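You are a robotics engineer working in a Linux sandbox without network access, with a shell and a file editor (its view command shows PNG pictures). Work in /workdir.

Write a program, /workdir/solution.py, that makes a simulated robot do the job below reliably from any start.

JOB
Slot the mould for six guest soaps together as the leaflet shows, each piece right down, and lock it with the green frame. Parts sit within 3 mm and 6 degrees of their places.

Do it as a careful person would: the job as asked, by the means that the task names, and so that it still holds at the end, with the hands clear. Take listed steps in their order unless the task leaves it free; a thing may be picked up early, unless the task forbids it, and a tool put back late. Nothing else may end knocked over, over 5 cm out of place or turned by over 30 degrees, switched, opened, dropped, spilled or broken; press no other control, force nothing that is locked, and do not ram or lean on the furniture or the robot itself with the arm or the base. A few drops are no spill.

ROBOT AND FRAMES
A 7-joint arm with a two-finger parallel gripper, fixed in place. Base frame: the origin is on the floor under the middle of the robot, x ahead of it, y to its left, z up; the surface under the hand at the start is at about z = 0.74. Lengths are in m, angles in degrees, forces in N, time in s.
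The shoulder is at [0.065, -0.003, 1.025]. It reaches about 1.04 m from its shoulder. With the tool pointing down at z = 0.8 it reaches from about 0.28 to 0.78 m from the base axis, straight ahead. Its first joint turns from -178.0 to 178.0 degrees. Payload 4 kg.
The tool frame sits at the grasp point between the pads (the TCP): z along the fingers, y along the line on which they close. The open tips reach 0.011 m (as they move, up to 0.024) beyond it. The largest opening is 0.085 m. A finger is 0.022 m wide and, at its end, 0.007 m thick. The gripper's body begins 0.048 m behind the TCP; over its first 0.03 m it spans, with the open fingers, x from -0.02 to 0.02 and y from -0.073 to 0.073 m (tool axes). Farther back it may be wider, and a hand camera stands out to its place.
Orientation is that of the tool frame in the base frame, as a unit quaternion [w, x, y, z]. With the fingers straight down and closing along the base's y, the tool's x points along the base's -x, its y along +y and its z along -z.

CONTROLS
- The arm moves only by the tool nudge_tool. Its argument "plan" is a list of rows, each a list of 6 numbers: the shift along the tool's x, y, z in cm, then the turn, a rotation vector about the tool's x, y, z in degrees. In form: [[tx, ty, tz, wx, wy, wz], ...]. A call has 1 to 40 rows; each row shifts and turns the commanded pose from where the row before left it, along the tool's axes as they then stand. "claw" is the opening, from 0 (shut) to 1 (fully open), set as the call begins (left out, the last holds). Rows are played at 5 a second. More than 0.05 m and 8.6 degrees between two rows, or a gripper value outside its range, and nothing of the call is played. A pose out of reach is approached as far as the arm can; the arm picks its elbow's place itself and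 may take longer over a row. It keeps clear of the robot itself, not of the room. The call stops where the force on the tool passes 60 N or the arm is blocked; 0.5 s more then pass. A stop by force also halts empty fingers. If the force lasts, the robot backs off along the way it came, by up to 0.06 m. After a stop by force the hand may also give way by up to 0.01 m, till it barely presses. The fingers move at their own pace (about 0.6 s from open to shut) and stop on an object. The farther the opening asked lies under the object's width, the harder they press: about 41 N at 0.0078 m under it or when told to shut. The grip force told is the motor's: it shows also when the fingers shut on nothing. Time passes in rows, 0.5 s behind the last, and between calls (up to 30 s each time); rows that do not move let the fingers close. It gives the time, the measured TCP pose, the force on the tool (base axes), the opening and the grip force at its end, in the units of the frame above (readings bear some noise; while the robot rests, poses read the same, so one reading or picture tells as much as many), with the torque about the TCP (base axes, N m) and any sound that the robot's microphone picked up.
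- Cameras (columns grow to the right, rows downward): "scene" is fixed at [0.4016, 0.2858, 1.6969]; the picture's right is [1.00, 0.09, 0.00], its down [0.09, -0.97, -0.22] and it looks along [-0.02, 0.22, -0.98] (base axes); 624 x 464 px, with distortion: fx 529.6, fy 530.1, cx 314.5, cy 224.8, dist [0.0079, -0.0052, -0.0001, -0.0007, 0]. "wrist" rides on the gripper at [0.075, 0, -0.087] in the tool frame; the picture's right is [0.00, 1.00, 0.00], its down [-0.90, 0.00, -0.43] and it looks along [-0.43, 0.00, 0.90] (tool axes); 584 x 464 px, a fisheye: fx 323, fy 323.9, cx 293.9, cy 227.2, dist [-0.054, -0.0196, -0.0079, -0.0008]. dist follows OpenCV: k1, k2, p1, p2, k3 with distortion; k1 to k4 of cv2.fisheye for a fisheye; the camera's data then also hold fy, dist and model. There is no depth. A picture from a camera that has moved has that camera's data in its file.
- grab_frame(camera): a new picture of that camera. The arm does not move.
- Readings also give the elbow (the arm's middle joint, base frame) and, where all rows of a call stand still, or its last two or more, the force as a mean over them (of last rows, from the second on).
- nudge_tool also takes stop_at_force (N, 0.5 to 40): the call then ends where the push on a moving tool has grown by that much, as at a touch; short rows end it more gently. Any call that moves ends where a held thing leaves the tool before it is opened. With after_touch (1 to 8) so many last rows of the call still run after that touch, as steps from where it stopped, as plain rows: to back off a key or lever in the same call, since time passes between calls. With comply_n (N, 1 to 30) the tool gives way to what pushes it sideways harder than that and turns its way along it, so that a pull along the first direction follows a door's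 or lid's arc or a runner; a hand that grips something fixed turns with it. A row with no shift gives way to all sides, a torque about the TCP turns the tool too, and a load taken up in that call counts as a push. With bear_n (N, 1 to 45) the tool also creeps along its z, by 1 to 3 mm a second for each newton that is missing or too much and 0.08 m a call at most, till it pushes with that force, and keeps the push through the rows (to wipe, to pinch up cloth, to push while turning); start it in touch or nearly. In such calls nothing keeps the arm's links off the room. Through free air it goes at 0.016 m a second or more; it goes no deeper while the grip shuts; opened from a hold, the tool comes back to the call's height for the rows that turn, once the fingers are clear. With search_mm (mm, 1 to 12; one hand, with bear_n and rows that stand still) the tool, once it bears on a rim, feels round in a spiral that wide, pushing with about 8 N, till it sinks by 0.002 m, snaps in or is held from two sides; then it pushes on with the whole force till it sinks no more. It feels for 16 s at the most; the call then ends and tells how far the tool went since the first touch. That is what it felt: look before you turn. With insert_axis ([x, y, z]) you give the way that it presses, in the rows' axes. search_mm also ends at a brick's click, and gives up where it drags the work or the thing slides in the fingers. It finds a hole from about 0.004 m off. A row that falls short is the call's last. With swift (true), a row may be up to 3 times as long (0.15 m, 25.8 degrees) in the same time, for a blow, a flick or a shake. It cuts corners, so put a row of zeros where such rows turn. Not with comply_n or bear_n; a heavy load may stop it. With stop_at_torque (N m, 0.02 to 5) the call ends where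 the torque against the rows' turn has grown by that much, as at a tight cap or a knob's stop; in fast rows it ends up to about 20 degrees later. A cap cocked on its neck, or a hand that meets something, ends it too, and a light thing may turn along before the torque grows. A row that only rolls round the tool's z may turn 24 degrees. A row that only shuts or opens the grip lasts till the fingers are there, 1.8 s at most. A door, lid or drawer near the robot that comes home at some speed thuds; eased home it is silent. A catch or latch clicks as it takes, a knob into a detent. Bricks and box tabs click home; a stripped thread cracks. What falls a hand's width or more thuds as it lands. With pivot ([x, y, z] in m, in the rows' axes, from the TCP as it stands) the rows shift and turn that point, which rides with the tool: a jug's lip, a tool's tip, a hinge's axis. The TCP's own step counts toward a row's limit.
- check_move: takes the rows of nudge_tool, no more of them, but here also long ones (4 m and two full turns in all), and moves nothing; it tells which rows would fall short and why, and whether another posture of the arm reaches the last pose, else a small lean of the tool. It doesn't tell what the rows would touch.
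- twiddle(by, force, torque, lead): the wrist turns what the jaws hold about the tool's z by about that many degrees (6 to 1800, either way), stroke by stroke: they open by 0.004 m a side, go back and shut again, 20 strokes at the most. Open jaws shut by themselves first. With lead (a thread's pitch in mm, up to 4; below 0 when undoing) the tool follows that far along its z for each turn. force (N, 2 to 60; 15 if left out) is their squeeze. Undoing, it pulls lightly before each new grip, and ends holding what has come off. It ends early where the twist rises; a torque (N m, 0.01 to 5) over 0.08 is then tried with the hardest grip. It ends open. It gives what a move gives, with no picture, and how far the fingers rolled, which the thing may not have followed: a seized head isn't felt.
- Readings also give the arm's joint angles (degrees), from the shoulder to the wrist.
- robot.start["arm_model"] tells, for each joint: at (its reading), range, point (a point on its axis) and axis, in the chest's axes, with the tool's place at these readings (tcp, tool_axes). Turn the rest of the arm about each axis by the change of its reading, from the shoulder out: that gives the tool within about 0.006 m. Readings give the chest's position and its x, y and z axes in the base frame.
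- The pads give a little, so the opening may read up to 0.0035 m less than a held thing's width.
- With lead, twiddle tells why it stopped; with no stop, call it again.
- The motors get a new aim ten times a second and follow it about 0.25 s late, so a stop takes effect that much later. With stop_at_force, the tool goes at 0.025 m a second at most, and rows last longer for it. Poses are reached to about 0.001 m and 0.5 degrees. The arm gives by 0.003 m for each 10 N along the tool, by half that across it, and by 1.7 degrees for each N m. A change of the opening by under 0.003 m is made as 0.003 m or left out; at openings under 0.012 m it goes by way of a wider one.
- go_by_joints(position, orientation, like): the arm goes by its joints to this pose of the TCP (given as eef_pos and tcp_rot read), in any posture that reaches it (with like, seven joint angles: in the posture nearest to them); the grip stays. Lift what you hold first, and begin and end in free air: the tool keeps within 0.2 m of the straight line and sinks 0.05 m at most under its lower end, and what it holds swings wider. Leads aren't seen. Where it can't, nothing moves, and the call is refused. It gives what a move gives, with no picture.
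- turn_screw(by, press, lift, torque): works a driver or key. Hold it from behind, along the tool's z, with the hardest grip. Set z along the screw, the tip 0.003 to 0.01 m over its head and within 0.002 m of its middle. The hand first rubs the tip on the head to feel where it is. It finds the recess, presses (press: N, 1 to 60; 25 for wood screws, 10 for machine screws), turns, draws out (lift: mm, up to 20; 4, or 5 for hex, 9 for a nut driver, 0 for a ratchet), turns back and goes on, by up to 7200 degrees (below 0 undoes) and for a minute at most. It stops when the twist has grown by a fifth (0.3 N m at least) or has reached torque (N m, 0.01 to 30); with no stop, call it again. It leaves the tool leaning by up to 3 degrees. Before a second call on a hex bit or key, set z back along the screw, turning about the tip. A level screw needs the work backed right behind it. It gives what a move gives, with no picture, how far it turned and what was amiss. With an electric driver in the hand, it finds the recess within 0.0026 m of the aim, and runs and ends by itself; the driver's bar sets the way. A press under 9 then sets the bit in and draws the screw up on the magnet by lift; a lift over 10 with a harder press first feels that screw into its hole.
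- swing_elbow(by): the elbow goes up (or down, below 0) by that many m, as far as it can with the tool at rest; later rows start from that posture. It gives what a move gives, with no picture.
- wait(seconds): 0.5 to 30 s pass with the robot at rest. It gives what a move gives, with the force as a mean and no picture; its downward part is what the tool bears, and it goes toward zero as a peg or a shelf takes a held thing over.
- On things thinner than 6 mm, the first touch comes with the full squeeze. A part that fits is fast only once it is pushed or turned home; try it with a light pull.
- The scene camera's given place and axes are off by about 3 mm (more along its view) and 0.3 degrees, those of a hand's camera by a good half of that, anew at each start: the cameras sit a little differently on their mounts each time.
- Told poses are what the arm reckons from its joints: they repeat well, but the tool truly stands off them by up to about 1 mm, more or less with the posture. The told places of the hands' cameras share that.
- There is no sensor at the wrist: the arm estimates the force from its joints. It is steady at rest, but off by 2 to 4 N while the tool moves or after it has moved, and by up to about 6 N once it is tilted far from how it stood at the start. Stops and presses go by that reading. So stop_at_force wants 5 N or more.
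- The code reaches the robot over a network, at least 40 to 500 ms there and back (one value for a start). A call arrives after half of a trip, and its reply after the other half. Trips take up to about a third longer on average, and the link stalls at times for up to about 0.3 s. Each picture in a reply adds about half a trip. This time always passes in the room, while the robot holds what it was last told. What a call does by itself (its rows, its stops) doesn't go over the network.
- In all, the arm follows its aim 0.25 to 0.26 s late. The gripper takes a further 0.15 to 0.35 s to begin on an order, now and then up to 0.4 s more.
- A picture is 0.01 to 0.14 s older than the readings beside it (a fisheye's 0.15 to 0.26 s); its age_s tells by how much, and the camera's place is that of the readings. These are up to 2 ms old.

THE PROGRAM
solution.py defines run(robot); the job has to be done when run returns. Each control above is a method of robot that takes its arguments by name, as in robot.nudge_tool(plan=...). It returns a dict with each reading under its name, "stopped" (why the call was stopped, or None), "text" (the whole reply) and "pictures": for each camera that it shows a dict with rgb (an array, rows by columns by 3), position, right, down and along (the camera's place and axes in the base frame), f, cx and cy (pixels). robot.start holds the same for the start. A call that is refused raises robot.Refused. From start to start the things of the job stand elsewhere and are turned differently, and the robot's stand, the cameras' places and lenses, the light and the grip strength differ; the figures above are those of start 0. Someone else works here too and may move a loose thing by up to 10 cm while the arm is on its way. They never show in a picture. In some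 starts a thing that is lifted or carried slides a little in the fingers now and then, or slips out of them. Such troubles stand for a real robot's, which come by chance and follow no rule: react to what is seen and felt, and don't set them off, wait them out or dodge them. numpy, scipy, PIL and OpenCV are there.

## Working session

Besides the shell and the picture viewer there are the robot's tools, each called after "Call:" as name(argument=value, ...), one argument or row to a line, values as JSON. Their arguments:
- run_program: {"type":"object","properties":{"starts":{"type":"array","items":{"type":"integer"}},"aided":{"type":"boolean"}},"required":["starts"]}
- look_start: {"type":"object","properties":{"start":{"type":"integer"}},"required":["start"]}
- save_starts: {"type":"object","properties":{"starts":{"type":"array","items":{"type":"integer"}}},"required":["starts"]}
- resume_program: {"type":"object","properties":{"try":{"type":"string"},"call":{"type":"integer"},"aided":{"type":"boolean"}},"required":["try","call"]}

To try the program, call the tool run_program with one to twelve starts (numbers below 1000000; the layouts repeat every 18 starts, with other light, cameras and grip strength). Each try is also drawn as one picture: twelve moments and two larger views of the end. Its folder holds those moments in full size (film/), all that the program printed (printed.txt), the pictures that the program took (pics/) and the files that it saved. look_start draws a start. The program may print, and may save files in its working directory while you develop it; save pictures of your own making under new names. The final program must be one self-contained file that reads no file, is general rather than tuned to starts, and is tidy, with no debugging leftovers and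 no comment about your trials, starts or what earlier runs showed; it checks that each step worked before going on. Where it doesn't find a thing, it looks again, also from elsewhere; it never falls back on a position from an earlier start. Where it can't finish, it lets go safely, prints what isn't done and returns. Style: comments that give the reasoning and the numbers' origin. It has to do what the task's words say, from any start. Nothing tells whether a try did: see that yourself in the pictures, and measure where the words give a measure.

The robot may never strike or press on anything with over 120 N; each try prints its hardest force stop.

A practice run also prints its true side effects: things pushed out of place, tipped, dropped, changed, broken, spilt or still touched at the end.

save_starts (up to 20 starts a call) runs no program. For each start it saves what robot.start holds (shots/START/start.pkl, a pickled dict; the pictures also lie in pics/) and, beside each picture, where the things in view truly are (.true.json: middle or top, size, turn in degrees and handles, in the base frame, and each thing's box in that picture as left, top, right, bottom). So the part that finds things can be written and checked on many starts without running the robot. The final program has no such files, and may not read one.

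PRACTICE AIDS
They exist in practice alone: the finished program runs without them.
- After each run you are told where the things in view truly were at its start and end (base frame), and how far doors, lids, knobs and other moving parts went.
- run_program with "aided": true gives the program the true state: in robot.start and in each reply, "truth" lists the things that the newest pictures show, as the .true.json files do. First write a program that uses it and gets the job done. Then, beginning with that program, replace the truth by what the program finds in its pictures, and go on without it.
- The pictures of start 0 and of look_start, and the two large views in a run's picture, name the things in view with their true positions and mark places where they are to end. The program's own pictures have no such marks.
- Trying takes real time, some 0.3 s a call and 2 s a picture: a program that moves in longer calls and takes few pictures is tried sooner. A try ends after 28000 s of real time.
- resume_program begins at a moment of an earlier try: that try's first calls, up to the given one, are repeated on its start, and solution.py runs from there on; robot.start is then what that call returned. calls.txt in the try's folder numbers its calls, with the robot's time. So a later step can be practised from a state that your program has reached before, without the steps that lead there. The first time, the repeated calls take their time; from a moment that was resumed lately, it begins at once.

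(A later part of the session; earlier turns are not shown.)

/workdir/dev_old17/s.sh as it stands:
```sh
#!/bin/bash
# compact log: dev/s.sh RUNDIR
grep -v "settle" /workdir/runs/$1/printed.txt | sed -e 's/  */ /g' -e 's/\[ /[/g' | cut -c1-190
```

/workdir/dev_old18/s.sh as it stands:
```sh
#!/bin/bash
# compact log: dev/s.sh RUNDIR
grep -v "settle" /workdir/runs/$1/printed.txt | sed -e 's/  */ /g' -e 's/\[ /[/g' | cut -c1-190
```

```bash
cd /workdir; cat dev/p6_job.py
```

```text
# ---------------------------------------------------------------- the job

PADS = pose(z=0.012)            # the middle of what the shut pads cover, in the tool frame
IN_PLANE = np.array([1, 0, 1, 0, 1, 0])     # the ways in which a piece can slide between the pads
CLEAR = 3.5 * MM      # over a rim: more than the error in a held piece's height
DIP = 5 * MM          # under a rim: enough to tell a caught end from a free one although arm and pads give
# Shifts along and across (mm) at which a caught piece is tried again; the steps are smaller than the play.
DITHER = [(0, 0), (0.3, 0.4), (0.5, -0.7), (0.5, 1.1), (1.0, 0), (-0.7, 0), (0.8, -1.4)]


class Moved(Exception):
    """The mould is not where it was last seen."""


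def stance(half, offset, heights):
    """A piece's pose over its seat from its lengthwise shift, its ends' shifts across and their heights."""
    shift, *across = offset
    return pose(shift, np.mean(across), np.mean(heights), yaw=(across[0] - across[1]) / (2 * half) / DEG,
                pitch=(heights[1] - heights[0]) / (2 * half) / DEG)


class Job(Planner):
    def __init__(self, robot):
        super().__init__(robot)
        # A held piece hangs on the pinch, which lies between the pads with its z pointing down the piece.
        self.pinch, self.anchor = Body(None, PADS, HAND), PADS
        self.held, self.width = None, 0.0

    # ------------------------------------------------------------ taking and setting down

    @property
    def in_hand(self):
        return self.held.world(np.eye(4))

    def spot(self, view, piece):
        """Fit a piece that is about to be gripped; if it is not where it was last seen, look further."""
        if piece.parent is self.base or piece is self.frame:
            thing = piece.chain()[-1]
            there = self.settle(view, thing)
            if not there:
                self.find(thing)
            return there
        before = piece.local
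        self.scene.search(view, piece, spread(5, 3, 0, 0, 0, 1))
        self.scene.fit([view], {piece: IN_RACK})
        there = self.scene.match(view, [piece]) > 0.4
        say("   spot", piece.shape.name, "match %.2f" % self.scene.match(view, [piece]), mmdeg(gap(before, piece.local)), vs_truth(self, piece, view))  #DBG
        snap(self, view, "spot")  #DBG
        if not there:
            piece.local = before
            self.lose(piece)
        return there

    def close_on(self, piece, hold):
        """Look at an upright piece from just above, go down and shut the fingers; tells whether they hold it."""
        self.arm.travel(raised(piece.world() @ hold, 0.04), claw=claw(OPEN))
        if not self.spot(self.arm.look(), piece):
            return False
        grasp = piece.world() @ hold
        self.arm.move(raised(grasp, 0.03))
        self.arm.trim()
        if self.arm.move(grasp, step=0.005, stop_at_force=10):
            self.arm.grip(0)
            say("   width %.4f" % self.arm.opening, self.arm.reading["grip_force"], self.arm.reading["wrist_force"])  #DBG
            if -3.5 * MM < self.arm.opening - FITS[piece.shape].thickness < 2 * MM:
                return True
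        self.let_go()
        self.lose(piece)
        return False

    def let_go(self, opening=OPEN):
        self.arm.grip(opening)
        self.arm.move(self.arm.aim @ pose(z=-0.045), step=0.015)

    def take(self, piece, in_hand):
        self.seats.pop(piece, None)
        self.pinch.local = self.anchor = PADS @ pose(pitch=np.arctan2(-in_hand[0, 2], -in_hand[2, 2]) / DEG)
        piece.parent, piece.local = self.pinch, inv(self.anchor) @ in_hand
        self.held, self.arm.holding, self.width = piece, True, self.arm.opening

    def pick(self, piece, hold):
        if not self.close_on(piece, hold):
            return False
        # The pads square the piece up between them; within their plane it stays as it stood.
        stood = gap(self.arm.tool @ PADS, piece.world() @ hold @ PADS) * IN_PLANE
        self.take(piece, PADS @ twist(stood) @ inv(hold @ PADS))
        self.arm.move(raised(self.arm.aim, 0.025), step=0.008)
        return True

    def watch_held(self, view, slides=None):
        """Fit the held piece near its last place. Where it hangs clear, slides tells how far to look besides."""
        piece, pinch, leeway = self.held, self.pinch, FITS[self.held.shape].leeway
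        if piece.shape is SIDE:
            # If its ledge slides out from between the pads, they close up and centre it anew.
            piece.local, self.width = piece.local @ pose(y=(self.arm.opening - self.width) / 2), self.arm.opening
        pinch.local = self.anchor
        self.scene.search(view, pinch, spread(0, 0, 3, 0, 0, 0))
        self.scene.fit([view], {pinch: (leeway, self.anchor)}, radii=(3, 2, 1.5, 1.5))
        share, near = self.scene.match(view, [piece]), pinch.local
        if slides is None: say("   held %.2f" % share, mmdeg(gap(self.anchor, near)), vs_truth(self, piece, view))  #DBG
        if slides is not None:
            # Half way to the pads' end is the middle of the places at which they could still hold it.
            pinch.local = self.anchor @ pose(z=0.01)
            for scale in (1, 0.4):
                self.scene.search(view, pinch, slides * scale)
            self.scene.fit([view], {pinch: (leeway + slides * [0.15, 0, 1, 0, 1, 0], self.anchor)}, radii=(3, 2, 1.5, 1.5))
            far = self.scene.match(view, [piece])  #DBG
            if self.scene.match(view, [piece]) < share + 0.1:
                pinch.local = near
            slid = gap(self.anchor, pinch.local) * IN_PLANE
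            say("   held %.2f %.2f" % (share, far), mmdeg(gap(self.anchor, pinch.local)), "w %.4f" % self.arm.opening, vs_truth(self, piece, view), "SLID" * int(np.linalg.norm(slid[:3]) > 2.5 * MM))  #DBG
            if (np.abs(slid) > spread(1.5, 1.5, 1.5, 1, 1, 1)).any():
                pinch.local, piece.local = pinch.local @ inv(twist(slid)), twist(slid) @ piece.local

    def set_down(self, place, opening=OPEN):
        """Lower the held piece to a place and let go; if it is caught on a rack's rail, try a little aside."""
        piece = self.held
        if not self.arm.reach_round(raised(place @ inv(self.in_hand), 0.04)):
            raise Unfinished(f"a {piece.shape.name} could not be carried back")
        if place[2, 2] > 0.9:
            view = self.arm.look()
            self.watch_held(view, spread(5, 0, 14, 0, 8, 0))
            snap(self, view, "set down")  #DBG
        for across, turn in ((0, 0), (0.8, 0), (-0.8, 0), (0, 0.6), (0, -0.6), (1.6, 0), (-1.6, 0)):
            goal = place @ pose(y=across * MM, yaw=turn) @ inv(self.in_hand)
            self.arm.move(raised(goal, 0.018), step=0.008, stop_at_force=10)
            self.arm.trim()
            self.arm.move(raised(goal, -MM), step=0.003, stop_at_force=6)
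            say("   set down", across, turn, mmdeg(gap(goal, self.arm.tool)), "%.1f" % ((self.arm.tool[2, 3] - goal[2, 3]) * 1e3), self.arm.reading["wrist_force"])  #DBG
            # The rails are 12 mm high.
            if self.arm.tool[2, 3] < goal[2, 3] + 6 * MM:
                break
        self.unhand()
        self.let_go(opening)

    def unhand(self):
        """The held piece is about to leave the hand, or has left it: a look will have to tell where it is."""
        self.lose(self.held)
        self.held, self.arm.holding = None, False

    def put_back(self):
        say("PUT BACK")  #DBG
        self.set_down(min((self.homes[self.held] @ pose(yaw=turn) for turn in (0, 180)),
                          key=lambda place: self.strain(raised(place @ inv(self.in_hand), 0.04))))

    # ------------------------------------------------------------ putting things right

    def stand_up(self, side):
        """Set a tipped side upright by shutting the fingers on it where it should stand."""
        say("STAND UP")  #DBG
        hold = self.easiest_hold(side)
        self.arm.travel(raised(self.base.local @ self.seats[side] @ hold, 0.04), claw=0.5)
        if self.spot(self.arm.look(), side) and self.tipped(side):
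            if self.arm.move(self.base.local @ self.seats[side] @ hold, step=0.005, stop_at_force=10):
                self.arm.grip(0)
                side.local = self.seats[side]
            self.let_go()
            self.settle(self.arm.look(), self.base)

    def take_out(self):
        """Undo the latest step, which stands in the way of an earlier one."""
        piece = max(self.seats, key=lambda p: ORDER.index(p.shape))
        say("TAKE OUT", piece.shape.name)  #DBG
        if self.pick(piece, self.easiest_hold(piece)):
            self.arm.move(raised(self.arm.aim, 0.03), step=0.008)
            self.put_back()

    def rescue(self, piece, avoid=()):
        """Take a stray one step back towards its home; tells whether there was a way to."""
        grasp, place = self.way_back(piece, list(avoid))
        if grasp is None:
            return False
        say("RESCUE", piece.shape.name, "opening %.0f cost %.1f" % (grasp.opening * 1e3, grasp.cost), "tilt %.0f" % angle((piece.local @ grasp.entry)[:3, 2], [0, 0, -1]), "to", place[:3, 3].round(3).tolist(), "up %.2f" % place[2, 2], "clock", self.arm.reading["clock"])  #DBG
        if self.arm.reach_round(piece.local @ grasp.entry @ pose(z=-0.035), claw=claw(grasp.opening)):
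            view = self.arm.look()
            before = piece.local  #DBG
            self.scene.fit([view], {piece: spread(0.7, 0.7, 0.7, 0.3, 0.3, 0.3)}, radii=(4, 3, 2, 1.5))
            say("   before grasp %.2f" % self.scene.match(view, [piece], (0, 2)), mmdeg(gap(before, piece.local)))  #DBG
            snap(self, view, "grasp")  #DBG
            self.arm.move(piece.local @ grasp.entry @ pose(z=-0.027))
            self.arm.trim()
            self.arm.move(piece.local @ grasp.entry, step=0.003, stop_at_force=8)
            say("   at grasp", mmdeg(gap(piece.local @ grasp.entry, self.arm.tool)), self.arm.reading["wrist_force"])  #DBG
            snap(self, self.arm.look(), "entry")  #DBG
            if within(piece.local @ grasp.entry, self.arm.tool, spread(5, 5, 5, 5, 5, 5)):
                shut = piece.local @ grasp.shut
                self.arm.move(shut, step=0.003, stop_at_force=8)
                self.arm.grip(0)
                say("   width %.4f" % self.arm.opening, self.arm.reading["wrist_force"])  #DBG
                self.take(piece, inv(grasp.squared))
                lifted = self.arm.move(raised(shut, 0.04), step=0.005, stop_at_force=20)
                self.width = self.arm.opening
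                say("   lifted", lifted, "width %.4f" % self.arm.opening)  #DBG
                snap(self, self.arm.look(), "lifted")  #DBG
                # A side is 5 mm thinner below its ledge, and the pads give by up to 3.5 mm.
                if lifted and -9 * MM < self.width - grasp.width < 3 * MM:
                    self.set_down(place, grasp.opening)
                    return True
                self.arm.move(shut, step=0.005, stop_at_force=8)
                self.unhand()
            self.let_go(grasp.opening)
        if piece not in self.missing:
            self.lose(piece)
        return True

    def slide(self, piece):
        """Press on a stray that is hemmed in and slide it out; tells whether there was a way to."""
        press, shift = self.way_out(piece)
        if press is None:
            return False
        say("SLIDE", piece.shape.name, shift[:2, 3] * 1e3, "tilt %.0f" % angle(press[:3, 2], [0, 0, -1]), "clock", self.arm.reading["clock"])  #DBG
        if self.arm.reach_round(raised(press, 0.03), claw=0):
            self.arm.move(raised(press, -MM), step=0.003, stop_at_force=6)
            say("   at press", mmdeg(gap(press, self.arm.tool)), self.arm.reading["wrist_force"])  #DBG
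            snap(self, self.arm.look(), "press")  #DBG
            if self.arm.tool[2, 3] < press[2, 3] + 6 * MM:
                # The force reading errs by up to 4 N in motion, so 8 N are sure to keep the tips down.
                self.arm.move(shift @ self.arm.aim, step=0.004, bear_n=8)
                say("   slid", (self.arm.tool - press)[:3, 3] * 1e3, self.arm.reading["wrist_force"])  #DBG
                piece.local, self.arm.aim = shift @ piece.local, self.arm.tool
                snap(self, self.arm.look(), "slid")  #DBG
            self.arm.move(raised(self.arm.aim, 0.04), step=0.01)
            self.arm.trim()
        self.lose(piece)
        return True

    def clear_up(self):
        """Get at a stray, the uppermost first; if need be, by moving the frame or undoing a step."""
        strays = sorted(self.strays, key=lambda p: -apply(p.local, p.shape.middle)[2])
        if any(map(self.rescue, strays)) or any(map(self.slide, strays)):
            return
        stray = strays[0]
        to_frame, to_base = (self.room(stray.shape, stray.local, [b]) for b in (self.frame, self.base))
        loose = self.frame not in strays and self.frame not in self.seats
        if loose and 0 < to_frame < 0.08 and self.rescue(self.frame, avoid=[Body(FRAME, self.frame.local)]):
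            return
        if to_base > 0.03 or not self.seats or self.frame in strays:
            raise Unfinished(f"a {stray.shape.name} lies where the hand cannot take it")
        self.take_out()
        self.lose(stray)

    def bring_near(self):
        """Draw the mould in by a side till every seat is within reach; the frame may have to make way first."""
        way = self.nearer_way()
        say("BRING NEAR", (way[1] - self.base.local)[:2, 3] * 1e3, "room to frame %.3f" % min(self.room(BASE, place, [self.frame]) for place in way))  #DBG
        if min(self.room(BASE, place, [self.frame]) for place in way) < 4 * MM:
            if self.rescue(self.frame, avoid=[Body(BASE, place) for place in way]):
                return
        side = min(self.sides(), key=lambda p: np.linalg.norm(p.world()[:3, 3] - self.arm.shoulder))
        if self.close_on(side, self.easiest_hold(side)):
            start = self.arm.tool
            self.arm.move(pose(*(way[1] - self.base.local)[:2, 3]) @ self.arm.aim, step=0.005, stop_at_force=20)
            self.base.local = pose(*(self.arm.tool - start)[:2, 3]) @ self.base.local
            self.let_go()
            if not self.settle(self.arm.look(), self.base, turn=5):
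                self.find(self.base)

    # ------------------------------------------------------------ fitting

    def drift(self, piece, seat):
        """How far the parts that receive the piece stand off their places: x and y at its two ends."""
        fit = FITS[piece.shape]
        if fit.guide is None:
            return np.zeros((2, 2))
        guides = [p for p in self.seats if p.shape is fit.guide]
        drifts = []
        for mark in apply(seat, fit.marks):
            guide = min(guides, key=lambda p: np.linalg.norm(self.seats[p][:2, 3] - mark[:2]))
            drifts.append(apply(inv(seat) @ guide.local @ inv(self.seats[guide]), mark)[:2])
        drifts = np.reshape(drifts - fit.marks[:, :2], (2, -1, 2)).mean(1)
        drifts[:, 1] += (drifts[:, 1] - drifts[:, 1].mean()) * (fit.half / fit.marks[0, 0] - 1)
        return drifts

    def insert(self, piece, seat):
        """Lower the held piece into its seat; tells whether it got there.

        Nothing is chamfered and the play is under a millimetre, about the arm's own step. So the piece
        goes in one end first, that end shifted clear of its wall; then it is shifted back to bring the
        other end clear, and levelled. Each of these steps is a light touch that a picture checks. If the
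        piece was caught on a rim, it is lifted out and tried again a little to one side.
        """
        fit = FITS[piece.shape]
        # The end that the camera sees best goes first.
        lead_end = pose(yaw=0 if (inv(self.in_hand) @ CAMERA)[0, 3] > 0 else 180)
        seat = seat @ lead_end
        tips = np.array([[fit.half, 0, 0], [-fit.half, 0, 0]])

        def tool_at(heights, offset=(0, 0, 0), by=slice(None)):
            offset = np.r_[rest[by].mean(), self.drift(piece, seat)[:, 1]] + offset
            return self.base.local @ seat @ stance(fit.half, offset, heights) @ lead_end @ inv(self.in_hand)

        def ends_seen(clear=False):
            view = self.arm.look()
            self.watch_held(view, spread(3, 0, 12, 0, 3, 0) if clear else None)
            if not self.settle(view, self.base, reach=4, turn=1.5, least=0.5 if clear else 0.2):
                raise Moved
            ends = apply(inv(self.base.local @ seat) @ piece.world(view.tool) @ lead_end, tips) - tips
            ends[:, :2] -= self.drift(piece, seat)
            say("      seen x", ends[:, 0] * 1e3, "y", ends[:, 1] * 1e3, "z", ends[:, 2] * 1e3, "F", self.arm.reading["wrist_force"], "drift", self.drift(piece, seat).T.ravel() * 1e3)  #DBG
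            return ends

        rim = fit.rims[0]
        low, high = rim - DIP, rim + CLEAR
        # Each stage: the lengthwise shift, the ends that come down on a rim, their heights before and after.
        stages = [(-fit.lead, [0], (high, high + DIP + CLEAR), (low, high)), (fit.lead, [1], (low, high), (low, low))]
        stages += [(0, [0, 1], (r + CLEAR,) * 2, (r - DIP,) * 2) for r in fit.rims[1:]]
        rest = self.drift(piece, seat)[:, 0]
        self.arm.travel(tool_at((rim + 0.025,) * 2), pivot=self.in_hand)
        ends_seen(clear=True)
        fails, sense = [0] * len(stages), [1] * len(stages)
        n, aside = 0, np.zeros(2)
        while n < len(stages):
            if max(fails) == len(DITHER) or any(map(self.tipped, self.sides())):
                return False
            shift, entering, before, after = stages[n]
            along, across = np.multiply(DITHER[fails[n]], MM)
            # The second end is tried round the line on which the first went in.
            aside = aside * (n == 1) + across * sense[n] * np.array([n != 1, 1])
            offset = np.r_[shift + along * (np.sign(shift) or 1), aside]
            upthrust = self.arm.upthrust
            self.arm.move(tool_at(before, offset, entering), step=0.004, stop_at_force=12)
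            if n == 0:
                self.arm.trim()
                ends_seen()
                rest, upthrust = self.drift(piece, seat)[:, 0], self.arm.upthrust
            free = self.arm.move(tool_at(after, offset, entering), step=0.002, stop_at_force=8)
            say("PECK", piece.shape.name, n, fails, offset * 1e3)  #DBG
            ends = ends_seen()
            # At rest, the force reading wanders by about 2 N from one small move to the next.
            entered = free and self.arm.upthrust < upthrust + 2.8 and (ends[:, 2] < np.add(after, 0.45 * DIP)).all()
            if entered and n == 1 and fit.guide is SIDE and piece is not self.frame:
                # An end that missed its groove is not caught: it pushes the light side out by the 2.15 mm
                # that it should reach into the groove, and would tip it further down.
                self.arm.move(tool_at((rim - 0.012,) * 2), step=0.003, stop_at_force=8)
                ends_seen()
                say("      pushed", (self.drift(piece, seat)[:, 0] - rest) * [1e3, -1e3])  #DBG
                entered = ((self.drift(piece, seat)[:, 0] - rest) * [1, -1]).max() < 1.2 * MM
            if entered:
                n += 1
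                continue
            say("   FAILED", free, "%.1f" % (self.arm.upthrust - upthrust))  #DBG
            if fails[n] == 0:
                sense[n] = -np.sign(ends[entering, 1].mean())
            fails[n], n = fails[n] + 1, 0
            self.arm.move(raised(self.arm.aim, tool_at((rim + 0.02,) * 2)[2, 3] - self.arm.aim[2, 3]), step=0.005)
            ends_seen(clear=True)
        self.arm.move(tool_at((min(after[0], fit.release + 5 * MM),) * 2), step=0.004, stop_at_force=12)
        self.arm.move(tool_at((fit.release,) * 2), step=0.002, stop_at_force=12)
        say("HOME", piece.shape.name)  #DBG
        return (ends_seen()[:, 2] < max(fit.release, 0) + 3 * MM).all()

    def place(self, piece, seat):
        """Try a few times to get the held piece into its seat; tells whether it is there."""
        for _ in range(3):
            if any(map(self.tipped, self.sides())):
                break
            try:
                if self.insert(piece, seat):
                    return True
            except Moved:
                say("MOVED")  #DBG
                self.find(self.base)
                if self.seat_strain(piece.shape, self.base.local @ seat, inv(self.in_hand)) > 8:
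                    break
        return False

    def fit_next(self, shape):
        piece, hold, seat = self.plan(shape)
        if not self.pick(piece, hold):
            return
        if not self.place(piece, seat):
            return self.put_back()
        piece.local, piece.parent = level(inv(self.base.local) @ piece.world(self.arm.tool), seat[2, 3]), self.base
        self.seats[piece], self.held = seat, None
        self.let_go()
        # A second picture, from 6 cm aside, tells the piece's height.
        above, here = self.arm.look(), self.arm.aim
        inward = np.sign((inv(here) @ self.base.local)[1, 3] or 1)
        self.arm.travel(raised(here, TABLE_Z + 0.15 - here[2, 3]) @ pose(y=0.06 * inward))
        self.audit([above, self.arm.look()], fresh=piece)

    # ------------------------------------------------------------ the whole

    def step(self):
        """Do the most urgent thing: first whatever has gone wrong, then the leaflet's next step."""
        due = next(shape for shape in ORDER if self.free_seats(shape))
        if self.missing:
            self.recover(self.missing[0])
            if self.seats and not self.missing:
                self.audit(self.look_round(self.base.local))
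        elif self.strays:
            self.clear_up()
        elif any(ORDER.index(piece.shape) > ORDER.index(due) for piece in self.seats):
            self.take_out()
        elif any(map(self.tipped, self.sides())):
            self.stand_up(next(filter(self.tipped, self.sides())))
        elif self.seats and self.out_of_reach(self.base.local) > 4:
            self.bring_near()
        else:
            self.fit_next(due)

    def prepare(self):
        self.arm.straighten()
        self.arm.grip(OPEN)
        self.calibrate()
        self.find(self.frame)
        for rack in self.racks:
            self.take_stock(rack)

    def assemble(self):
        # Eight steps do it if nothing goes wrong, and a fallen piece takes about six more.
        for _ in range(60):
            if len(self.seats) == len(self.pieces):
                return
            try:
                self.step()
            except Dropped:
                say("DROPPED", self.arm.reading["stopped"], self.arm.reading["eef_pos"], self.arm.reading["clock"])  #DBG
                self.unhand()
        raise Unfinished("too many tries have failed")

    def withdraw(self):
        """Set down gently whatever is still held, and take the hand clear."""
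        if self.held is not None:
            self.arm.holding = False
            self.arm.travel(raised(self.homes[self.held] @ inv(self.in_hand), 0.04))
            self.arm.move(raised(self.arm.aim, -0.041), step=0.003, stop_at_force=6)
            self.let_go(max(OPEN, self.arm.opening + 0.01))
        self.arm.move(self.arm.aloft(self.arm.aim))


def run(robot):
    job = Job(robot)
    try:
        job.prepare()
        job.assemble()
    except (Unfinished, robot.Refused) as reason:
        left = ", ".join(piece.shape.name for piece in job.pieces if piece not in job.seats)
        print(f"Not done: {reason}. Not in the mould: {left}.")
    job.withdraw()
```

```bash
cd /workdir; cat dev/p2_vision.py
```

```text
# ---------------------------------------------------------------- seeing

# The hand camera's told place in the tool frame; its view leans 25.5 degrees towards the fingers.
CAMERA = pose(0.075, 0, -0.087, pitch=-25.5) @ pose(yaw=90)


def camera_pose(picture):
    T = pose(*picture["position"])
    T[:3, :3] = Rotation.from_matrix(np.c_[picture["right"], picture["down"], picture["along"]]).as_matrix()
    return T


def hues(rgb):
    logs = np.log(rgb + 0.02)
    return logs[..., [0, 2]] - logs[..., 1:2]


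class View:
    """One picture with its camera."""

    def __init__(self, picture, told, opening):
        self.lens, self.told, self.opening = picture, told, opening
        self.rgb = np.asarray(picture["rgb"], np.float32) / 255
        self.on_hand = picture.get("model") == "fisheye"
        self.tool = told @ inv(CAMERA) if self.on_hand else None
        # Blur mixes light, not grey levels: only with the gamma undone does an edge stay in its place.
        self.light = cv2.GaussianBlur(self.rgb ** 2.2, (0, 0), 0.6)
        # The table top, by far the largest blue thing, tells the camera's colour cast and exposure.
        colours = self.rgb[::3, ::3][self.rgb[::3, ::3, 2] > 0.3]
        every = hues(colours)
        blueness = every[:, 1] - every[:, 0]
        table = (blueness > 0.6 * np.percentile(blueness, 90)) & (every[:, 1] > 0)
        self.cast = np.median(every[table], axis=0) - BLUE if table.sum() > 500 else np.zeros(2)
        self.exposure = np.median(colours[table, 1]) if table.sum() > 500 else 0.55

    def project(self, points):
        """Pixels of points given in the camera's axes."""
        lens, k = self.lens, self.lens["dist"]
        x, y, z = points.T
        if self.on_hand:
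            r = np.hypot(x, y) + 1e-12
            a = np.arctan2(r, z)
            scale = a * (1 + k[0] * a ** 2 + k[1] * a ** 4 + k[2] * a ** 6 + k[3] * a ** 8) / r
            u, v = x * scale, y * scale
        else:
            x, y = x / np.maximum(z, 1e-3), y / np.maximum(z, 1e-3)
            r2 = np.minimum(x * x + y * y, 2.0)
            scale = 1 + k[0] * r2 + k[1] * r2 ** 2 + k[4] * r2 ** 3
            u = x * scale + 2 * k[2] * x * y + k[3] * (r2 + 2 * x * x)
            v = y * scale + 2 * k[3] * x * y + k[2] * (r2 + 2 * y * y)
        return np.c_[lens["f"] * u + lens["cx"], lens["fy"] * v + lens["cy"]]

    def rays(self, pixels):
        """Unit rays of pixels in the camera's axes; the lens bends them alike all round its centre."""
        centre, angles = np.array([self.lens["cx"], self.lens["cy"]]), np.linspace(0, 62 if self.on_hand else 45, 99) * DEG
        radii = self.project(np.c_[np.sin(angles), 0 * angles, np.cos(angles)])[:, 0] - centre[0]
        out = (pixels - centre) * [1, self.lens["f"] / self.lens["fy"]]
        radius = np.linalg.norm(out, axis=1) + 1e-9
        off_axis = np.interp(radius, radii, angles)
        return np.c_[out * (np.sin(off_axis) / radius)[:, None], np.cos(off_axis)]

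    def covers(self, points, pixels):
        """Which points fall within the picture; the fisheye's round field ends at about 57 degrees."""
        rows, columns = self.rgb.shape[:2]
        ahead = points[:, 2] > np.cos(57 * DEG) * np.linalg.norm(points, axis=1)
        return ahead & (pixels > 3).all(1) & (pixels < [columns - 4, rows - 4]).all(1)

    def likeness(self, rgb, hue, width):
        """How near these colours are to a hue, from 0 to 1."""
        return np.exp(-0.5 * ((hues(rgb) - self.cast - hue) ** 2).sum(-1) / width ** 2)

    def edges(self, outline, radius):
        """Offsets along the outline's normals, in quarter pixels, and at each the slope of the light and
        the contrast in grey levels. An edge with another hue on its inner side counts for less."""
        steps = np.arange(-radius - 2, radius + 2.01, 0.25)
        across = outline.pixels[:, None] + steps[:, None] * outline.normals[:, None]
        along = np.c_[-outline.normals[:, 1], outline.normals[:, 0]][:, None]
        light = np.maximum(np.mean([cv2.remap(self.light, (across + side * along).astype(np.float32), None,
                                              cv2.INTER_CUBIC, borderMode=cv2.BORDER_REPLICATE)
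                                    for side in (-1, 0, 1)], axis=0), 0)
        grey = light ** (1 / 2.2)
        slope = np.linalg.norm(light[:, 9:-3] - light[:, 3:-9], axis=2)
        contrast = 255 * np.linalg.norm(grey[:, 9:-3] - grey[:, 3:-9], axis=2) / 1.5
        like = self.likeness(grey, outline.body.shape.hue, 0.2)
        own = np.where(outline.inner[:, None], np.minimum(like[:, :-12], like[:, 12:]), like[:, :-12])
        return steps[6:-6], slope, contrast, 0.15 + 0.85 * own

    def nearest_edges(self, outline, radius):
        """For each point: the offset in pixels to the most likely edge, and how sure that edge is (0 to 1)."""
        steps, slope, contrast, own = self.edges(outline, radius)
        peak = np.zeros(slope.shape, bool)
        peak[:, 2:-2] = (slope[:, 2:-2] >= slope[:, 1:-3]) & (slope[:, 2:-2] > slope[:, 3:-1])
        merit = peak * contrast * own * np.exp(-0.5 * (steps / radius) ** 2)
        row, best = np.arange(len(merit)), np.clip(merit.argmax(1), 2, len(steps) - 3)
        a, b, c = slope[row, best - 2], slope[row, best], slope[row, best + 2]
        offset = steps[best] + 0.5 * np.clip(0.5 * (a - c) / np.minimum(a - 2 * b + c, -1e-9), -1, 1)
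        # Grain alone gives a contrast of about 2 grey levels.
        sure = np.clip((contrast[row, best] - 2) / 8, 0, 1) * np.minimum(2 * own[row, best], 1)
        return offset, sure * (merit.max(1) > 0)


class Outline:
    """The edge points of one body that a view should show."""

    def __init__(self, body, index, view, camera):
        self.body, self.ways = body, body.shape.ways[index]
        place = inv(camera) @ body.world(view.tool)
        self.points = apply(place, body.shape.points[index])
        self.pixels = view.project(self.points)
        slopes = np.stack([(view.project(self.points + 1e-6 * e) - self.pixels) / 1e-6 for e in np.eye(3)], 2)
        tangents = np.einsum("nij,nj->ni", slopes, self.ways @ place[:3, :3].T)
        length = np.linalg.norm(tangents, axis=1) + 1e-9
        self.normals = np.c_[-tangents[:, 1], tangents[:, 0]] / length[:, None]
        self.pull = np.einsum("ni,nij->nj", self.normals, slopes)
        # Normals point away from the body; swell is how many pixels an edge moves as the body grows.
        swell = (self.pull * (body.shape.outs[index] @ place[:3, :3].T)).sum(1)
        sign = np.where(swell < 0, -1, 1)[:, None]
        self.normals, self.pull, self.swell = self.normals * sign, self.pull * sign, np.abs(swell)
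        # An inner edge has a face of the body in view on either side, and often hardly any contrast.
        sight = (inv(place)[:3, 3] - body.shape.points[index]) * body.shape.outs[index]
        self.inner = (sight > 0.1 * np.linalg.norm(sight, axis=1)[:, None]).sum(1) == 2
        # An edge seen end-on tells nothing, and one on the underside is blurred by its own shadow.
        self.weight = np.clip(length / np.linalg.norm(self.pull, axis=1) / 0.5, 0, 1) ** 2
        if not body.held():
            heights = apply(body.world(), body.shape.points[index])[:, 2] - body.shape.lowest(body.world())
            self.weight *= np.where(heights < 1.5 * MM, 0.2, 1)
        # The camera lies in the plane of a held plate, so only edges across the plate tell how it has slid.
        self.blind = np.zeros((len(index), 6), bool)
        if body.held() and body.shape is not FRAME:
            self.blind[:, [0, 2, 4]] = self.ways[:, 1:2] == 0

    def jacobian(self, frame):
        """Pixels that the points move along their normals per twist of a frame (given in camera axes)."""
        pull = self.pull @ frame[:3, :3]
        return np.c_[pull, np.cross(apply(inv(frame), self.points), pull)] * ~self.blind


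CELL = 3 * MM


def plan_grid(middle):
    steps = np.arange(-0.6, 0.6, CELL)
    return np.stack(np.meshgrid(middle[0] + steps, middle[1] + steps), -1)


def stencil(outlines, yaw):
    """Convex outlines, turned by yaw and filled in on a small grid round their origin."""
    mask = np.zeros((99, 99), np.float32)
    for corners in outlines:
        hull = cv2.convexHull(np.int32((corners @ pose(yaw=yaw)[:2, :2].T / CELL + 49) * 16))
        cv2.fillConvexPoly(mask, hull, 1, shift=4)
    return mask


class Scene:
    """What is known of the things, and the fitting of their edges to pictures."""

    def __init__(self):
        self.bodies = []
        self.mount = np.zeros(6)

    def camera(self, view):
        return view.told @ twist(self.mount) if view.on_hand else view.told

    def present(self, view):
        return [b for b in self.bodies if view.on_hand or not b.held()]

    def screens(self, view):
        """The shapes that can hide something in a view, with their places."""
        hand = [(blinkers(round(view.opening / MM)), view.tool)] if view.on_hand else []
        return [(b.shape, b.world(view.tool)) for b in self.present(view)] + hand

    def visible(self, view, camera, points):
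        """Which points of the room are in the picture and behind neither the hand nor a known thing."""
        seen, eye = apply(inv(camera), points), camera[:3, 3]
        index = np.flatnonzero(view.covers(seen, view.project(seen)))
        for shape, place in self.screens(view):
            index = index[shape.hit(place, eye, points[index] - eye) >= 1]
        return index

    def outlines(self, view, camera, bodies):
        """The outlines of these bodies, of what they carry, and of what is in the hand."""
        found = []
        for body in self.present(view):
            if not body.held() and not any(b in bodies for b in body.chain()):
                continue
            index = self.visible(view, camera, apply(body.world(view.tool), body.shape.points))
            if len(index):
                found.append(Outline(body, index, view, camera))
        if found:
            # Two edges less than 3 pixels apart merge in the blur and pull each other off.
            every = np.vstack([o.pixels for o in found])
            tree = cKDTree(every)
            for o in found:
                distance, other = tree.query(o.pixels, k=12, distance_upper_bound=5)
                apart = every[np.minimum(other, len(every) - 1)] - o.pixels[:, None]
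                across = np.abs(np.einsum("nkj,nj->nk", apart, o.normals))
                along = np.sqrt(np.maximum((apart ** 2).sum(2) - across ** 2, 0))
                crowded = ((distance < 5) & (across > 0.5) & (across < 3) & (along > 1.5)).any(1)
                o.weight = o.weight * np.where(crowded, 0.5 if o.body.held() else 0.1, 1)
        return found

    def fit(self, views, free, radii=(4, 3, 2, 1.5, 1.5), mount=None, slack=None):
        """Move the free bodies till their edges lie on those of the pictures.

        free maps a body to its spread, or to (spread, expected pose). With mount, the hand camera's
        seat is fitted too; with slack, each picture may have been taken that far from where it is told.
        """
        bodies = list(free)
        sigma = [free[b][0] if isinstance(free[b], tuple) else free[b] for b in bodies]
        expected = [free[b][1] if isinstance(free[b], tuple) else b.local for b in bodies]
        fixed = np.full(6, 1e-9)
        sigma += [fixed if mount is None else mount] + [fixed if slack is None else slack] * len(views)
        # Blur makes a body look a little fatter or thinner. That must not pass for its being nearer or
        # farther, so each body has a swell as a further unknown.
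        stiffness = np.r_[np.concatenate(sigma), np.full(len(bodies), 0.15 * MM)] ** -2.0
        slips = np.zeros((len(views), 6))
        seat = 6 * len(bodies)
        for radius in radii:
            off = np.concatenate([gap(e, b.local) for e, b in zip(expected, bodies)]
                                 + [self.mount * (mount is not None), slips.ravel(), np.zeros(len(bodies))])
            normal, pull = np.diag(stiffness), -stiffness * off
            for n, view in enumerate(views):
                shift = view.tool @ twist(slips[n]) @ inv(view.tool) if view.on_hand else np.eye(4)
                camera = shift @ self.camera(view)
                for o in self.outlines(view, camera, bodies):
                    movers = [b for b in o.body.chain() if b in free]
                    if not movers:
                        continue
                    offset, sure = view.nearest_edges(o, radius)
                    # Edge places are good to about half a pixel; faint and far-off ones count less.
                    weight = o.weight * sure ** 2 / (1 + (offset / (0.3 * radius)) ** 2) / 0.5 ** 2
                    J = np.zeros((len(offset), len(off)))
                    for b in movers:
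                        at = 6 * bodies.index(b)
                        J[:, at:at + 6] = o.jacobian(inv(camera) @ b.world(view.tool))
                    J[:, bodies.index(movers[0]) - len(bodies)] = o.swell
                    if view.on_hand:
                        J[:, seat:seat + 6] = -o.jacobian(np.eye(4))
                        J[:, seat + 6 * n + 6:seat + 6 * n + 12] = -o.jacobian(inv(CAMERA))
                    normal += J.T @ (J * weight[:, None])
                    pull += J.T @ (weight * offset)
            step = np.linalg.solve(normal, pull)
            self.swells = step[-len(bodies):] * 1e3  #DBG
            step = step[:-len(bodies)].reshape(-1, 6)
            for b, s in zip(bodies, step):
                b.local = b.local @ twist(s)
            self.mount = self.mount + step[len(bodies)]
            slips += step[len(bodies) + 1:]
        return slips

    def match(self, view, bodies, ways=(0, 1)):
        """The share of these bodies' edges that the picture shows within a pixel.

        A thing that was shifted along its length still matches with its long edges, so the edges that
        run along two of its axes are counted apart and the worse share is told.
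        """
        hits, due = np.zeros(2), np.zeros(2)
        for o in self.outlines(view, self.camera(view), bodies):
            if o.body in bodies:
                offset, sure = view.nearest_edges(o, 2)
                hit = (np.abs(offset) < 1) * sure
                kinds = o.ways[:, ways] * (o.weight * np.where(o.inner, 0.25 + 0.75 * sure, 1))[:, None]
                hits, due = hits + hit @ kinds, due + kinds.sum(0)
        overall = hits.sum() / max(due.sum(), 10)
        return ((hits + 2 * overall) / (due + 2)).min()

    def search(self, view, body, limits):
        """Try all poses of a body (with what it carries) within limits, in three of its six ways."""
        camera = self.camera(view)
        mine = [o for o in self.outlines(view, camera, [body]) if body in o.body.chain()]
        if not mine:
            return
        ways = np.flatnonzero(limits)
        J = np.vstack([o.jacobian(inv(camera) @ body.world(view.tool))[:, ways] for o in mine])
        # Edges across the body are few, but they alone tell where it is along its length.
        weight = np.concatenate([o.weight * (2 - o.ways[:, 0]) for o in mine])
        radius = int(np.clip((np.abs(J) @ limits[ways]).max(), 4, 60))
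        found = [view.edges(o, radius) for o in mine]
        steps = found[0][0]
        merit = weight[:, None] * np.vstack([(0.3 + np.tanh(contrast / 15)) * own for _, _, contrast, own in found])
        # The grid is so fine that most points move by 1.5 pixels at the most from node to node.
        counts = np.clip(np.percentile(np.abs(J), 97, axis=0) * limits[ways] / 1.5, 1, 16).astype(int)
        grid = np.stack(np.meshgrid(*[np.linspace(-1, 1, 2 * c + 1) for c in counts]), -1).reshape(-1, len(ways))
        # Among poses that look alike, the one nearest to the present one wins.
        score = -np.linalg.norm(grid, axis=1)
        grid = (grid * limits[ways]).astype(np.float32)
        for j, m in zip(J.astype(np.float32), merit):
            score += m[np.clip(np.rint((grid @ j - steps[0]) * 4).astype(int), 0, len(steps) - 1)]
        body.local = body.local @ twist(np.eye(6)[:, ways] @ grid[score.argmax()])

    def chart(self, view, grid, hue, z):
        """How like a hue the picture is at the nodes of a level grid."""
        seen = apply(inv(self.camera(view)), np.c_[grid.reshape(-1, 2), np.full(grid.size // 2, z)])
        pixels = view.project(seen)
        pixels = np.where(view.covers(seen, pixels)[:, None], pixels, -9).reshape(grid.shape)
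        return cv2.remap(view.likeness(view.rgb, hue, 0.13).astype(np.float32), pixels.astype(np.float32), None,
                         cv2.INTER_LINEAR)

    def sweep(self, view, body, count=2):
        """The few flat poses at which the picture's colours look most like the body with all it carries."""
        camera = self.camera(view)
        grid = plan_grid(camera[:3, 3] + camera[:3, 2] * (TABLE_Z - camera[2, 3]) / min(camera[2, 2], -0.5))
        flat = pose(*body.local[:2, 3], yaw=heading(body.local))
        layers = {}
        for part in self.bodies:
            if body in part.chain():
                corners = apply(inv(flat) @ part.world(), part.shape.corners)
                top = round(float(corners[..., 2].max(1).min()), 3)
                layers.setdefault((part.shape.hue, top), []).extend(corners[..., :2])
        charts = [self.chart(view, grid, hue, top) for hue, top in layers]
        best, yaws = np.full(grid.shape[:2], -np.inf), np.zeros(grid.shape[:2])
        for yaw in range(0, 360, 6):
            score = 0
            for chart, outlines in zip(charts, layers.values()):
                # The hue counts for a pose inside the outline, and against it in a band 12 mm wide round it.
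                mask = stencil(outlines, yaw)
                band = cv2.dilate(mask, cv2.getStructuringElement(cv2.MORPH_ELLIPSE, (9, 9))) - mask
                score = score + cv2.filter2D(chart, -1, mask / mask.sum() - band / band.sum()) / len(charts)
            yaws[score > best] = yaw
            best = np.maximum(best, score)
        found = []
        for _ in range(count):
            at = np.unravel_index(best.argmax(), best.shape)
            found.append((best[at], pose(*grid[at], yaw=yaws[at]) @ inv(flat) @ body.local))
            best[np.linalg.norm(grid - grid[at], axis=2) < 0.04] = -np.inf
        return found


class Traces:
    """What a view says of a piece that has gone astray, for every second pixel.

    evidence is 1 where the colour is the piece's although something else should be seen, -1 where it is
    the colour that should be seen, and 0 where that cannot be told. depth is the way to what should be seen.
    """

    def __init__(self, scene, view, hue):
        self.view, self.camera = view, scene.camera(view)
        rgb = cv2.GaussianBlur(view.rgb, (0, 0), 1.0)[::2, ::2]
        size = rgb.shape[:2]
        pixels = 2.0 * np.indices(size)[::-1].reshape(2, -1).T
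        rays = view.rays(pixels)
        self.rays = rays @ self.camera[:3, :3].T
        depth, due = np.full(len(rays), np.inf), np.tile(BLUE, (len(rays), 1))
        for shape, place in scene.screens(view):
            hit = shape.hit(place, self.camera[:3, 3], self.rays)
            due[hit < depth] = shape.hue or hue
            depth = np.minimum(depth, hit)
        seen = hues(rgb).reshape(-1, 2) - view.cast
        own, other = np.linalg.norm(seen - hue, axis=1), np.linalg.norm(seen - due, axis=1)
        # Dark pixels have no hue to speak of, and next to a known thing of the same hue nothing is sure.
        unsure = cv2.dilate(np.uint8((due == hue).all(1)).reshape(size), np.ones((5, 5))).ravel() > 0
        brightness = rgb.max(2).ravel() / view.exposure
        most = 1.0 * (own < 0.2) * (brightness > 0.35) * ~unsure
        # The gloss on the dark base looks just like a white piece in the shade.
        most[(due == BROWN).all(1) & (brightness < 1) & (hue == WHITE)] *= 0.1
        self.evidence = (np.clip((other - own) / 0.12, -1, most) * view.covers(rays, pixels)).reshape(size)
        self.depth = depth.reshape(size)

    def patches(self, shape):
        """The middles of the patches that may be this shape, largest first; they are taken as 2 cm high."""
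        count, labels = cv2.connectedComponents(
            cv2.morphologyEx(np.uint8(self.evidence > 0.5), cv2.MORPH_OPEN, np.ones((2, 2))))
        eye, found = self.camera[:3, 3], []
        for label in range(1, count):
            rays = self.rays[labels.ravel() == label]
            way = (TABLE_Z + 0.02 - eye[2]) / min(rays[:, 2].mean(), -0.2)
            found.append((len(rays) * (2 * way / self.view.lens["f"]) ** 2, eye + way * rays.mean(0)))
        most = 3 * np.sort(shape.high - shape.low)[1:].prod()
        return [middle for size, middle in sorted(found, key=lambda f: -f[0]) if 100 * MM ** 2 < size < most]

    def score(self, shape, points, turns, middles):
        """For many poses: the evidence summed over the shape's silhouette, from points strewn through it."""
        seen = apply(inv(self.camera), (points @ turns.transpose(0, 2, 1) + middles[:, None]).reshape(-1, 3))
        column, row = np.clip(np.rint(self.view.project(seen) / 2).astype(int), 0, np.flip(self.depth.shape) - 1).T
        evidence = self.evidence[row, column]
        # What a known thing hides says nothing, unless it shows the piece after all.
        hidden = np.linalg.norm(seen, axis=1) > self.depth[row, column] + 2 * MM
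        evidence = np.where(hidden, np.minimum(-evidence, 0) - 0.1, evidence).reshape(len(turns), -1).mean(1)
        sight = np.einsum("nij,ni->nj", turns, middles - self.camera[:3, 3])
        sizes = shape.boxes[:, 1] - shape.boxes[:, 0]
        faces = (sizes.prod(1)[:, None] / sizes).sum(0)
        return evidence * (np.abs(sight) @ faces) / np.linalg.norm(sight, axis=1) ** 3


def hunt(traces, shape, near, rng):
    """The pose, turned any way, at which a shape near this place best covers its traces in all views.

    Random poses are bred: the best twentieth of each round is copied with ever smaller changes.
    """
    points = rng.uniform(shape.low, shape.high, (2000, 3))
    points = points[shape.holds(points)][:120] - shape.middle
    corners = shape.corners.reshape(-1, 3) - shape.middle
    count = 2000
    turns = Rotation.from_quat(rng.normal(size=(count, 4))).as_matrix()
    middles = near + rng.normal(size=(count, 3)) * [0.02, 0.02, 0.03]
    for scale in np.geomspace(1, 0.07, 14):
        # Nothing lies under the table, or higher than on top of the mould.
        lowest = (turns[:, 2] @ corners.T).min(1)
        middles[:, 2] = np.clip(middles[:, 2], TABLE_Z - lowest, TABLE_Z + 0.07 - lowest)
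        order = np.argsort(-sum(t.score(shape, points, turns, middles) for t in traces))
        best = pose(*middles[order[0]])
        best[:3, :3] = turns[order[0]]
        parents, vigour = order[np.arange(count) % (count // 20)], scale * rng.uniform(0, 1, (count, 1))
        middles = middles[parents] + rng.normal(size=(count, 3)) * 0.015 * vigour
        turns = turns[parents] @ Rotation.from_rotvec(rng.normal(size=(count, 3)) * [40, 20, 20] * DEG * vigour).as_matrix()
    return best @ pose(*-shape.middle)
```

```bash
cd /workdir; cat dev/dbg.py dev/h_common.py dev/h1.py dev/s.sh dev/v.py
```

```text
import json,pickle,glob,os
np.set_printoptions(suppress=True,precision=2,linewidth=160)
def mmdeg(v): return np.r_[v[:3]*1e3,np.degrees(v[3:])]
def load_view(path,opening=0.085):
    d=json.load(open(path[:-4]+'.json')); d={k:(np.array(v) if isinstance(v,list) else v) for k,v in d.items()}
    d['rgb']=cv2.imread(path)[:,:,::-1]; return View(d,camera_pose(d),opening)
def overlay(sc,view,k=2):
    vis=cv2.resize((view.rgb[:,:,::-1]*255).astype('u1'),None,fx=k,fy=k,interpolation=cv2.INTER_CUBIC)
    for o in sc.outlines(view,sc.camera(view),sc.bodies):
        off,c=view.nearest_edges(o,2)
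        for a,f,cc,w in zip(o.pixels,off,c,o.weight):
            col=(255,80,0) if w<0.15 else (0,255,255) if cc<.5 else (0,255,0) if abs(f)<0.7 else (0,0,255)
            cv2.circle(vis,tuple(np.round(((a+0.5)*k-0.5)*8).astype(int)),8,col,-1,cv2.LINE_AA,3)
    return vis
def say(*a): print(*a)
SNAP=[0]
def snap(job,view,tag):
    SNAP[0]+=1
    d=dict(lens={k:v for k,v in view.lens.items()},opening=view.opening,told=view.told,mount=job.scene.mount,tag=tag,truth=getattr(view,'truth',None),
           bodies=[(b.shape.name,b.world(np.eye(4)) if b.held() else b.local,None if b.parent is None else 'hand' if b.held() else job.scene.bodies.index(b.parent)) for b in job.scene.bodies])
    d['lens']['rgb']=cv2.imencode('.png',np.asarray(view.lens['rgb']))[1].tobytes()
    pickle.dump(d,open('snap%03d.pkl'%SNAP[0],'wb')); print('      [snap %d]'%SNAP[0],end=' ')
def unsnap(path):
    d=pickle.load(open(path,'rb')); d['lens']['rgb']=cv2.imdecode(np.frombuffer(d['lens']['rgb'],'u1'),1)
    sc=Scene(); sc.mount=d['mount']; sh={s.name:s for s in (BASE,SIDE,END,SHORT,LONG,FRAME,LONG_RACK,SHORT_RACK)}
    sc.bodies=[Body(sh[n],l) for n,l,p in d['bodies']]
    for b,(n,l,p) in zip(sc.bodies,d['bodies']): b.parent=None if p is None else HAND if p=='hand' else sc.bodies[p]
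    v=View(d['lens'],d['told'] if 'told' in d else camera_pose(d['lens']),d['opening'])
    if 'seat' in d: v.tool=v.told@inv(d['seat'])
    return sc,v
LANDED=False
NAMES={'base':'mould base','side':'mould side','end':'mould end','frame':'clamping frame'}
def vs_truth(job,piece,view):
    t=getattr(view,'truth',None)
    if not t: return ''
    W=piece.world(view.tool); c=apply(W,(piece.shape.low+piece.shape.high)/2)
    ts=[x for x in t if x['name']==NAMES.get(piece.shape.name,piece.shape.name)]
    if not ts: return 'T:none'
    x=min(ts,key=lambda x:np.linalg.norm(np.array(x['centre'])-c))
    return 'T:%s tilt %s'%(np.round(W[:3,:3].T@(np.array(x['centre'])-c)*1e3,1),x.get('tilt'))

def describe(p):
    W=p.world(); return 'at %s low %.1f x^ %.2f y^ %.2f z^ %.2f'%(apply(W,p.shape.middle).round(3).tolist(),(p.shape.lowest(W)-TABLE_Z)*1e3,W[2,0],W[2,1],W[2,2])


def fling(job, piece, seat, share, rng):
    """test only: let the piece go on its way to the seat"""
    arm = job.arm
    goal = job.base.local @ seat @ inv(job.in_hand)
    here = arm.aim
    way = goal[:2, 3] - here[:2, 3]
    turn = wrap(heading(goal) - heading(here)) * min(share, 1)
    T = pose(*(here[:2, 3] + way * min(share, 1) - here[:2, 3])) @ pose(*here[:2, 3]) @ pose(yaw=turn) @ pose(*-here[:2, 3]) @ here
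    z = TRAVEL_Z if share <= 1 else goal[2, 3] + FITS[piece.shape].rims[0] + 0.03
    u = np.r_[way / np.linalg.norm(way), 0] * (share <= 1)
    arm.travel(pose(*-u * 0.045) @ raised(T, z - T[2, 3]))
    arm.holding = False
    arm.move(pose(*u * 0.09) @ arm.aim, step=0.03, claw=0.35)
    arm.grip(0)
    say("#### FLUNG", piece.shape.name, "share %.2f" % share, arm.reading["clock"])

def run(robot):
    job = Job(robot)
    rng = np.random.default_rng(int(abs(robot.start["eef_pos"][0] * 1e4 + robot.start["pictures"]["scene"]["f"] * 10)))
    job.prepare()
    kinds = [SIDE, END, SHORT, LONG]
    rng.shuffle(kinds)
    for shape in kinds:
        try:
            piece, hold, seat = job.plan(shape)
            if job.pick(piece, hold):
                fling(job, piece, seat, rng.uniform(0.15, 0.8), rng)
                job.unhand()
            for _ in range(11):
                if not (job.missing or job.strays): break
                try: job.step()
                except Dropped:
                    say("DROPPED"); job.unhand()
            say("#### RESULT", shape.name, "ok" if not (job.missing or job.strays) else "NOT", job.arm.reading["clock"])
        except Unfinished as e:
            say("#### RESULT", shape.name, "unfinished", e)
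        job.missing, job.strays = [], []
        if job.held is not None: job.withdraw(); job.held = None
#!/bin/bash
# s.sh RUN [pattern] : compact log
sed -e 's/ *\[snap \([0-9]*\)\]/ #\1/g' /workdir/runs/$1/printed.txt | grep -E "${2:-.}" | cut -c1-${W:-190}
import sys
for f in ('p1_model','p2_vision','dbg'): exec(open(f'/workdir/dev/{f}.py').read())
run=glob.glob('/workdir/runs/'+(sys.argv[1] if '_' in sys.argv[1] else '%03d_*'%int(sys.argv[1])))[0]
k=float(sys.argv[2]); ims=[]
crop=[int(c) for c in os.environ.get('CROP','0,584,0,464').split(',')]
for n in sys.argv[3:]:
    raw=n.endswith('r'); n=int(n.rstrip('r'))
    sc,v=unsnap((glob.glob(f'{run}/snap{n:03d}.pkl')+glob.glob(f'{run}/*/snap{n:03d}.pkl'))[0])
    if raw: sc.bodies=[]
    im=overlay(sc,v,k)[int(crop[2]*k):int(crop[3]*k),int(crop[0]*k):int(crop[1]*k)]
    ims.append(cv2.putText(im.copy(),str(n),(5,25),0,.8,(255,255,255),2))
c=int(os.environ.get('COLS',len(ims)))
while len(ims)%c: ims.append(ims[0]*0)
cv2.imwrite('/workdir/pics/a.png',np.vstack([np.hstack(ims[i:i+c]) for i in range(0,len(ims),c)]))
```

```bash
cd /workdir; cat > solution.py <<'EOF'
import numpy as np
from scipy.spatial.transform import Rotation
def run(robot):
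    s=robot.start
    print(s["text"])
    print(s["joint angles"], s["eef_pos"], s["tcp_rot"], s["width"])
    def q(R): return np.roll(Rotation.from_matrix(R).as_quat(),1).tolist()
    def down(yaw):
        return q(Rotation.from_euler('z',yaw,degrees=True).as_matrix()@np.diag([1,-1,-1.]))
    def go(pos,ori,like):
        try:
            kw={} if like is None else dict(like=like)
            r=robot.go_by_joints(position=pos,orientation=ori,**kw)
            print("OK",r["joint angles"],r["eef_pos"],r["stopped"],r["width"]); return True
        except robot.Refused as e:
            print("REFUSED",pos,like,e); return False
    x,y,z=s["eef_pos"]
    a=-19*np.pi/180
    P=[0.065+0.45*np.cos(a),0.45*np.sin(a),1.07]
    if go(P,down(-19+90),[-19,19.2,0,78.6,0,82.2,90]): return
    if go(P,down(-19+90),None): return
    go([x,y,z+0.1],s["tcp_rot"],s["joint angles"])
    go(P,down(-19+90),[-19,19.2,0,78.6,0,82.2,90])
EOF
sed -n 360,375p runs/022_start6/calls.txt | cut -c1-250; dev/s.sh 022_start6 'swing|swung|RESCUE|####' | tail -30
```

```text
360 781.6 s nudge_tool
361 782.8 s wait
362 783.0 s grab_frame
363 785.0 s nudge_tool
364 786.3 s nudge_tool
365 789.0 s nudge_tool
366 790.2 s wait
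367 790.4 s grab_frame
368 792.2 s nudge_tool
369 794.4 s nudge_tool
370 801.9 s nudge_tool
371 805.4 s nudge_tool
372 806.7 s nudge_tool
373 808.2 s nudge_tool
374 809.9 s nudge_tool
375 814.8 s nudge_tool
#### RESULT short divider ok 400.2
#### FLUNG end share 0.64 417.9
RESCUE end opening 61 cost -4.4 tilt 10 to [0.702, 0.146, 0.752] up 0.00 clock 469.3
   swung [27. 51.  0. 37.  7. 86. -6.] [27.1, 50.7, -0.2, 37.0, 7.3, 85.4, -5.8] 476.7 None
 #57    swung [  6.  42.   0.  56. -14.  67.  43.] [5.0, 42.5, -2.0, 55.8, -11.8, 66.4, 41.8] 499.2 None
RESCUE end opening 54 cost -1.4 tilt 2 to [0.541, 0.101, 0.797] up 0.00 clock 527.0
   swung [  12.   60.    0.   17.    2.  103. -147.] [12.3, 59.7, 2.6, 16.9, -0.8, 103.0, -146.3] 555.7 None
 #63    swung [ 9. 27.  0. 79.  0. 74. 11.] [8.7, 27.5, -0.6, 78.9, 0.5, 73.6, 10.9] 583.6 None
RESCUE end opening 61 cost -1.8 tilt 0 to [0.594, 0.114, 0.797] up -0.00 clock 610.1
   swung [ 9. 27.  0. 79.  0. 74. 11.] [8.5, 27.5, -1.2, 78.8, 0.7, 73.6, 11.0] 626.2 None
 #69    swung [ 11.  31.   0.  72.   0.  76. 115.] [9.4, 31.4, -2.5, 72.4, 1.4, 76.1, 114.4] 650.8 None
RESCUE end opening 61 cost -2.8 tilt 0 to [0.582, 0.123, 0.797] up -0.00 clock 680.5
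   swung [ 11.  31.   0.  72.  -0.  76. -65.] [11.8, 31.1, 1.8, 72.7, -1.1, 76.0, -63.6] 702.6 None
 #75    swung [ 12.  30.   0.  74.   0.  75. 128.] [11.4, 30.4, -0.5, 73.9, 0.6, 75.6, 127.2] 731.3 None
RESCUE end opening 30 cost 3.0 tilt 60 to [0.642, 0.209, 0.746] up 1.00 clock 761.5
   swung [-24.  22.   0. 124.  95. -57.  51.] [-25.9, 21.8, -1.9, 124.2, 95.7, -56.1, 50.2] 773.4 None
 #81    swing refused [19.71 46.27  0.   44.86 -0.   88.87 25.29]
   swing refused [-19.03  19.21   0.    78.59  -0.    82.2   90.  ]
   swing refused [-19.03   9.76   0.    91.24   0.    78.99  90.  ]
   swing refused [ 0.97 19.21  0.   78.59  0.   82.2  90.  ]
   swing refused [-39.03  19.21   0.    78.59  -0.    82.2   90.  ]
   swing refused [-19.03  29.28   0.    62.97   0.    87.75  90.  ]
#### RESULT end unfinished a end could not be carried back
   swing refused [19.71 46.27  0.   44.86 -0.   88.87 25.29]
   swing refused [-19.01  19.21   0.    78.59   0.    82.2   90.  ]
   swing refused [-19.01   9.76   0.    91.24  -0.    78.99  90.  ]
   swing refused [ 0.99 19.21  0.   78.59 -0.   82.2  90.  ]
   swing refused [-39.01  19.21   0.    78.59  -0.    82.2   90.  ]
   swing refused [-19.01  29.28   0.    62.97  -0.    87.75  90.  ]
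#### FLUNG side share 0.40 827.9
```

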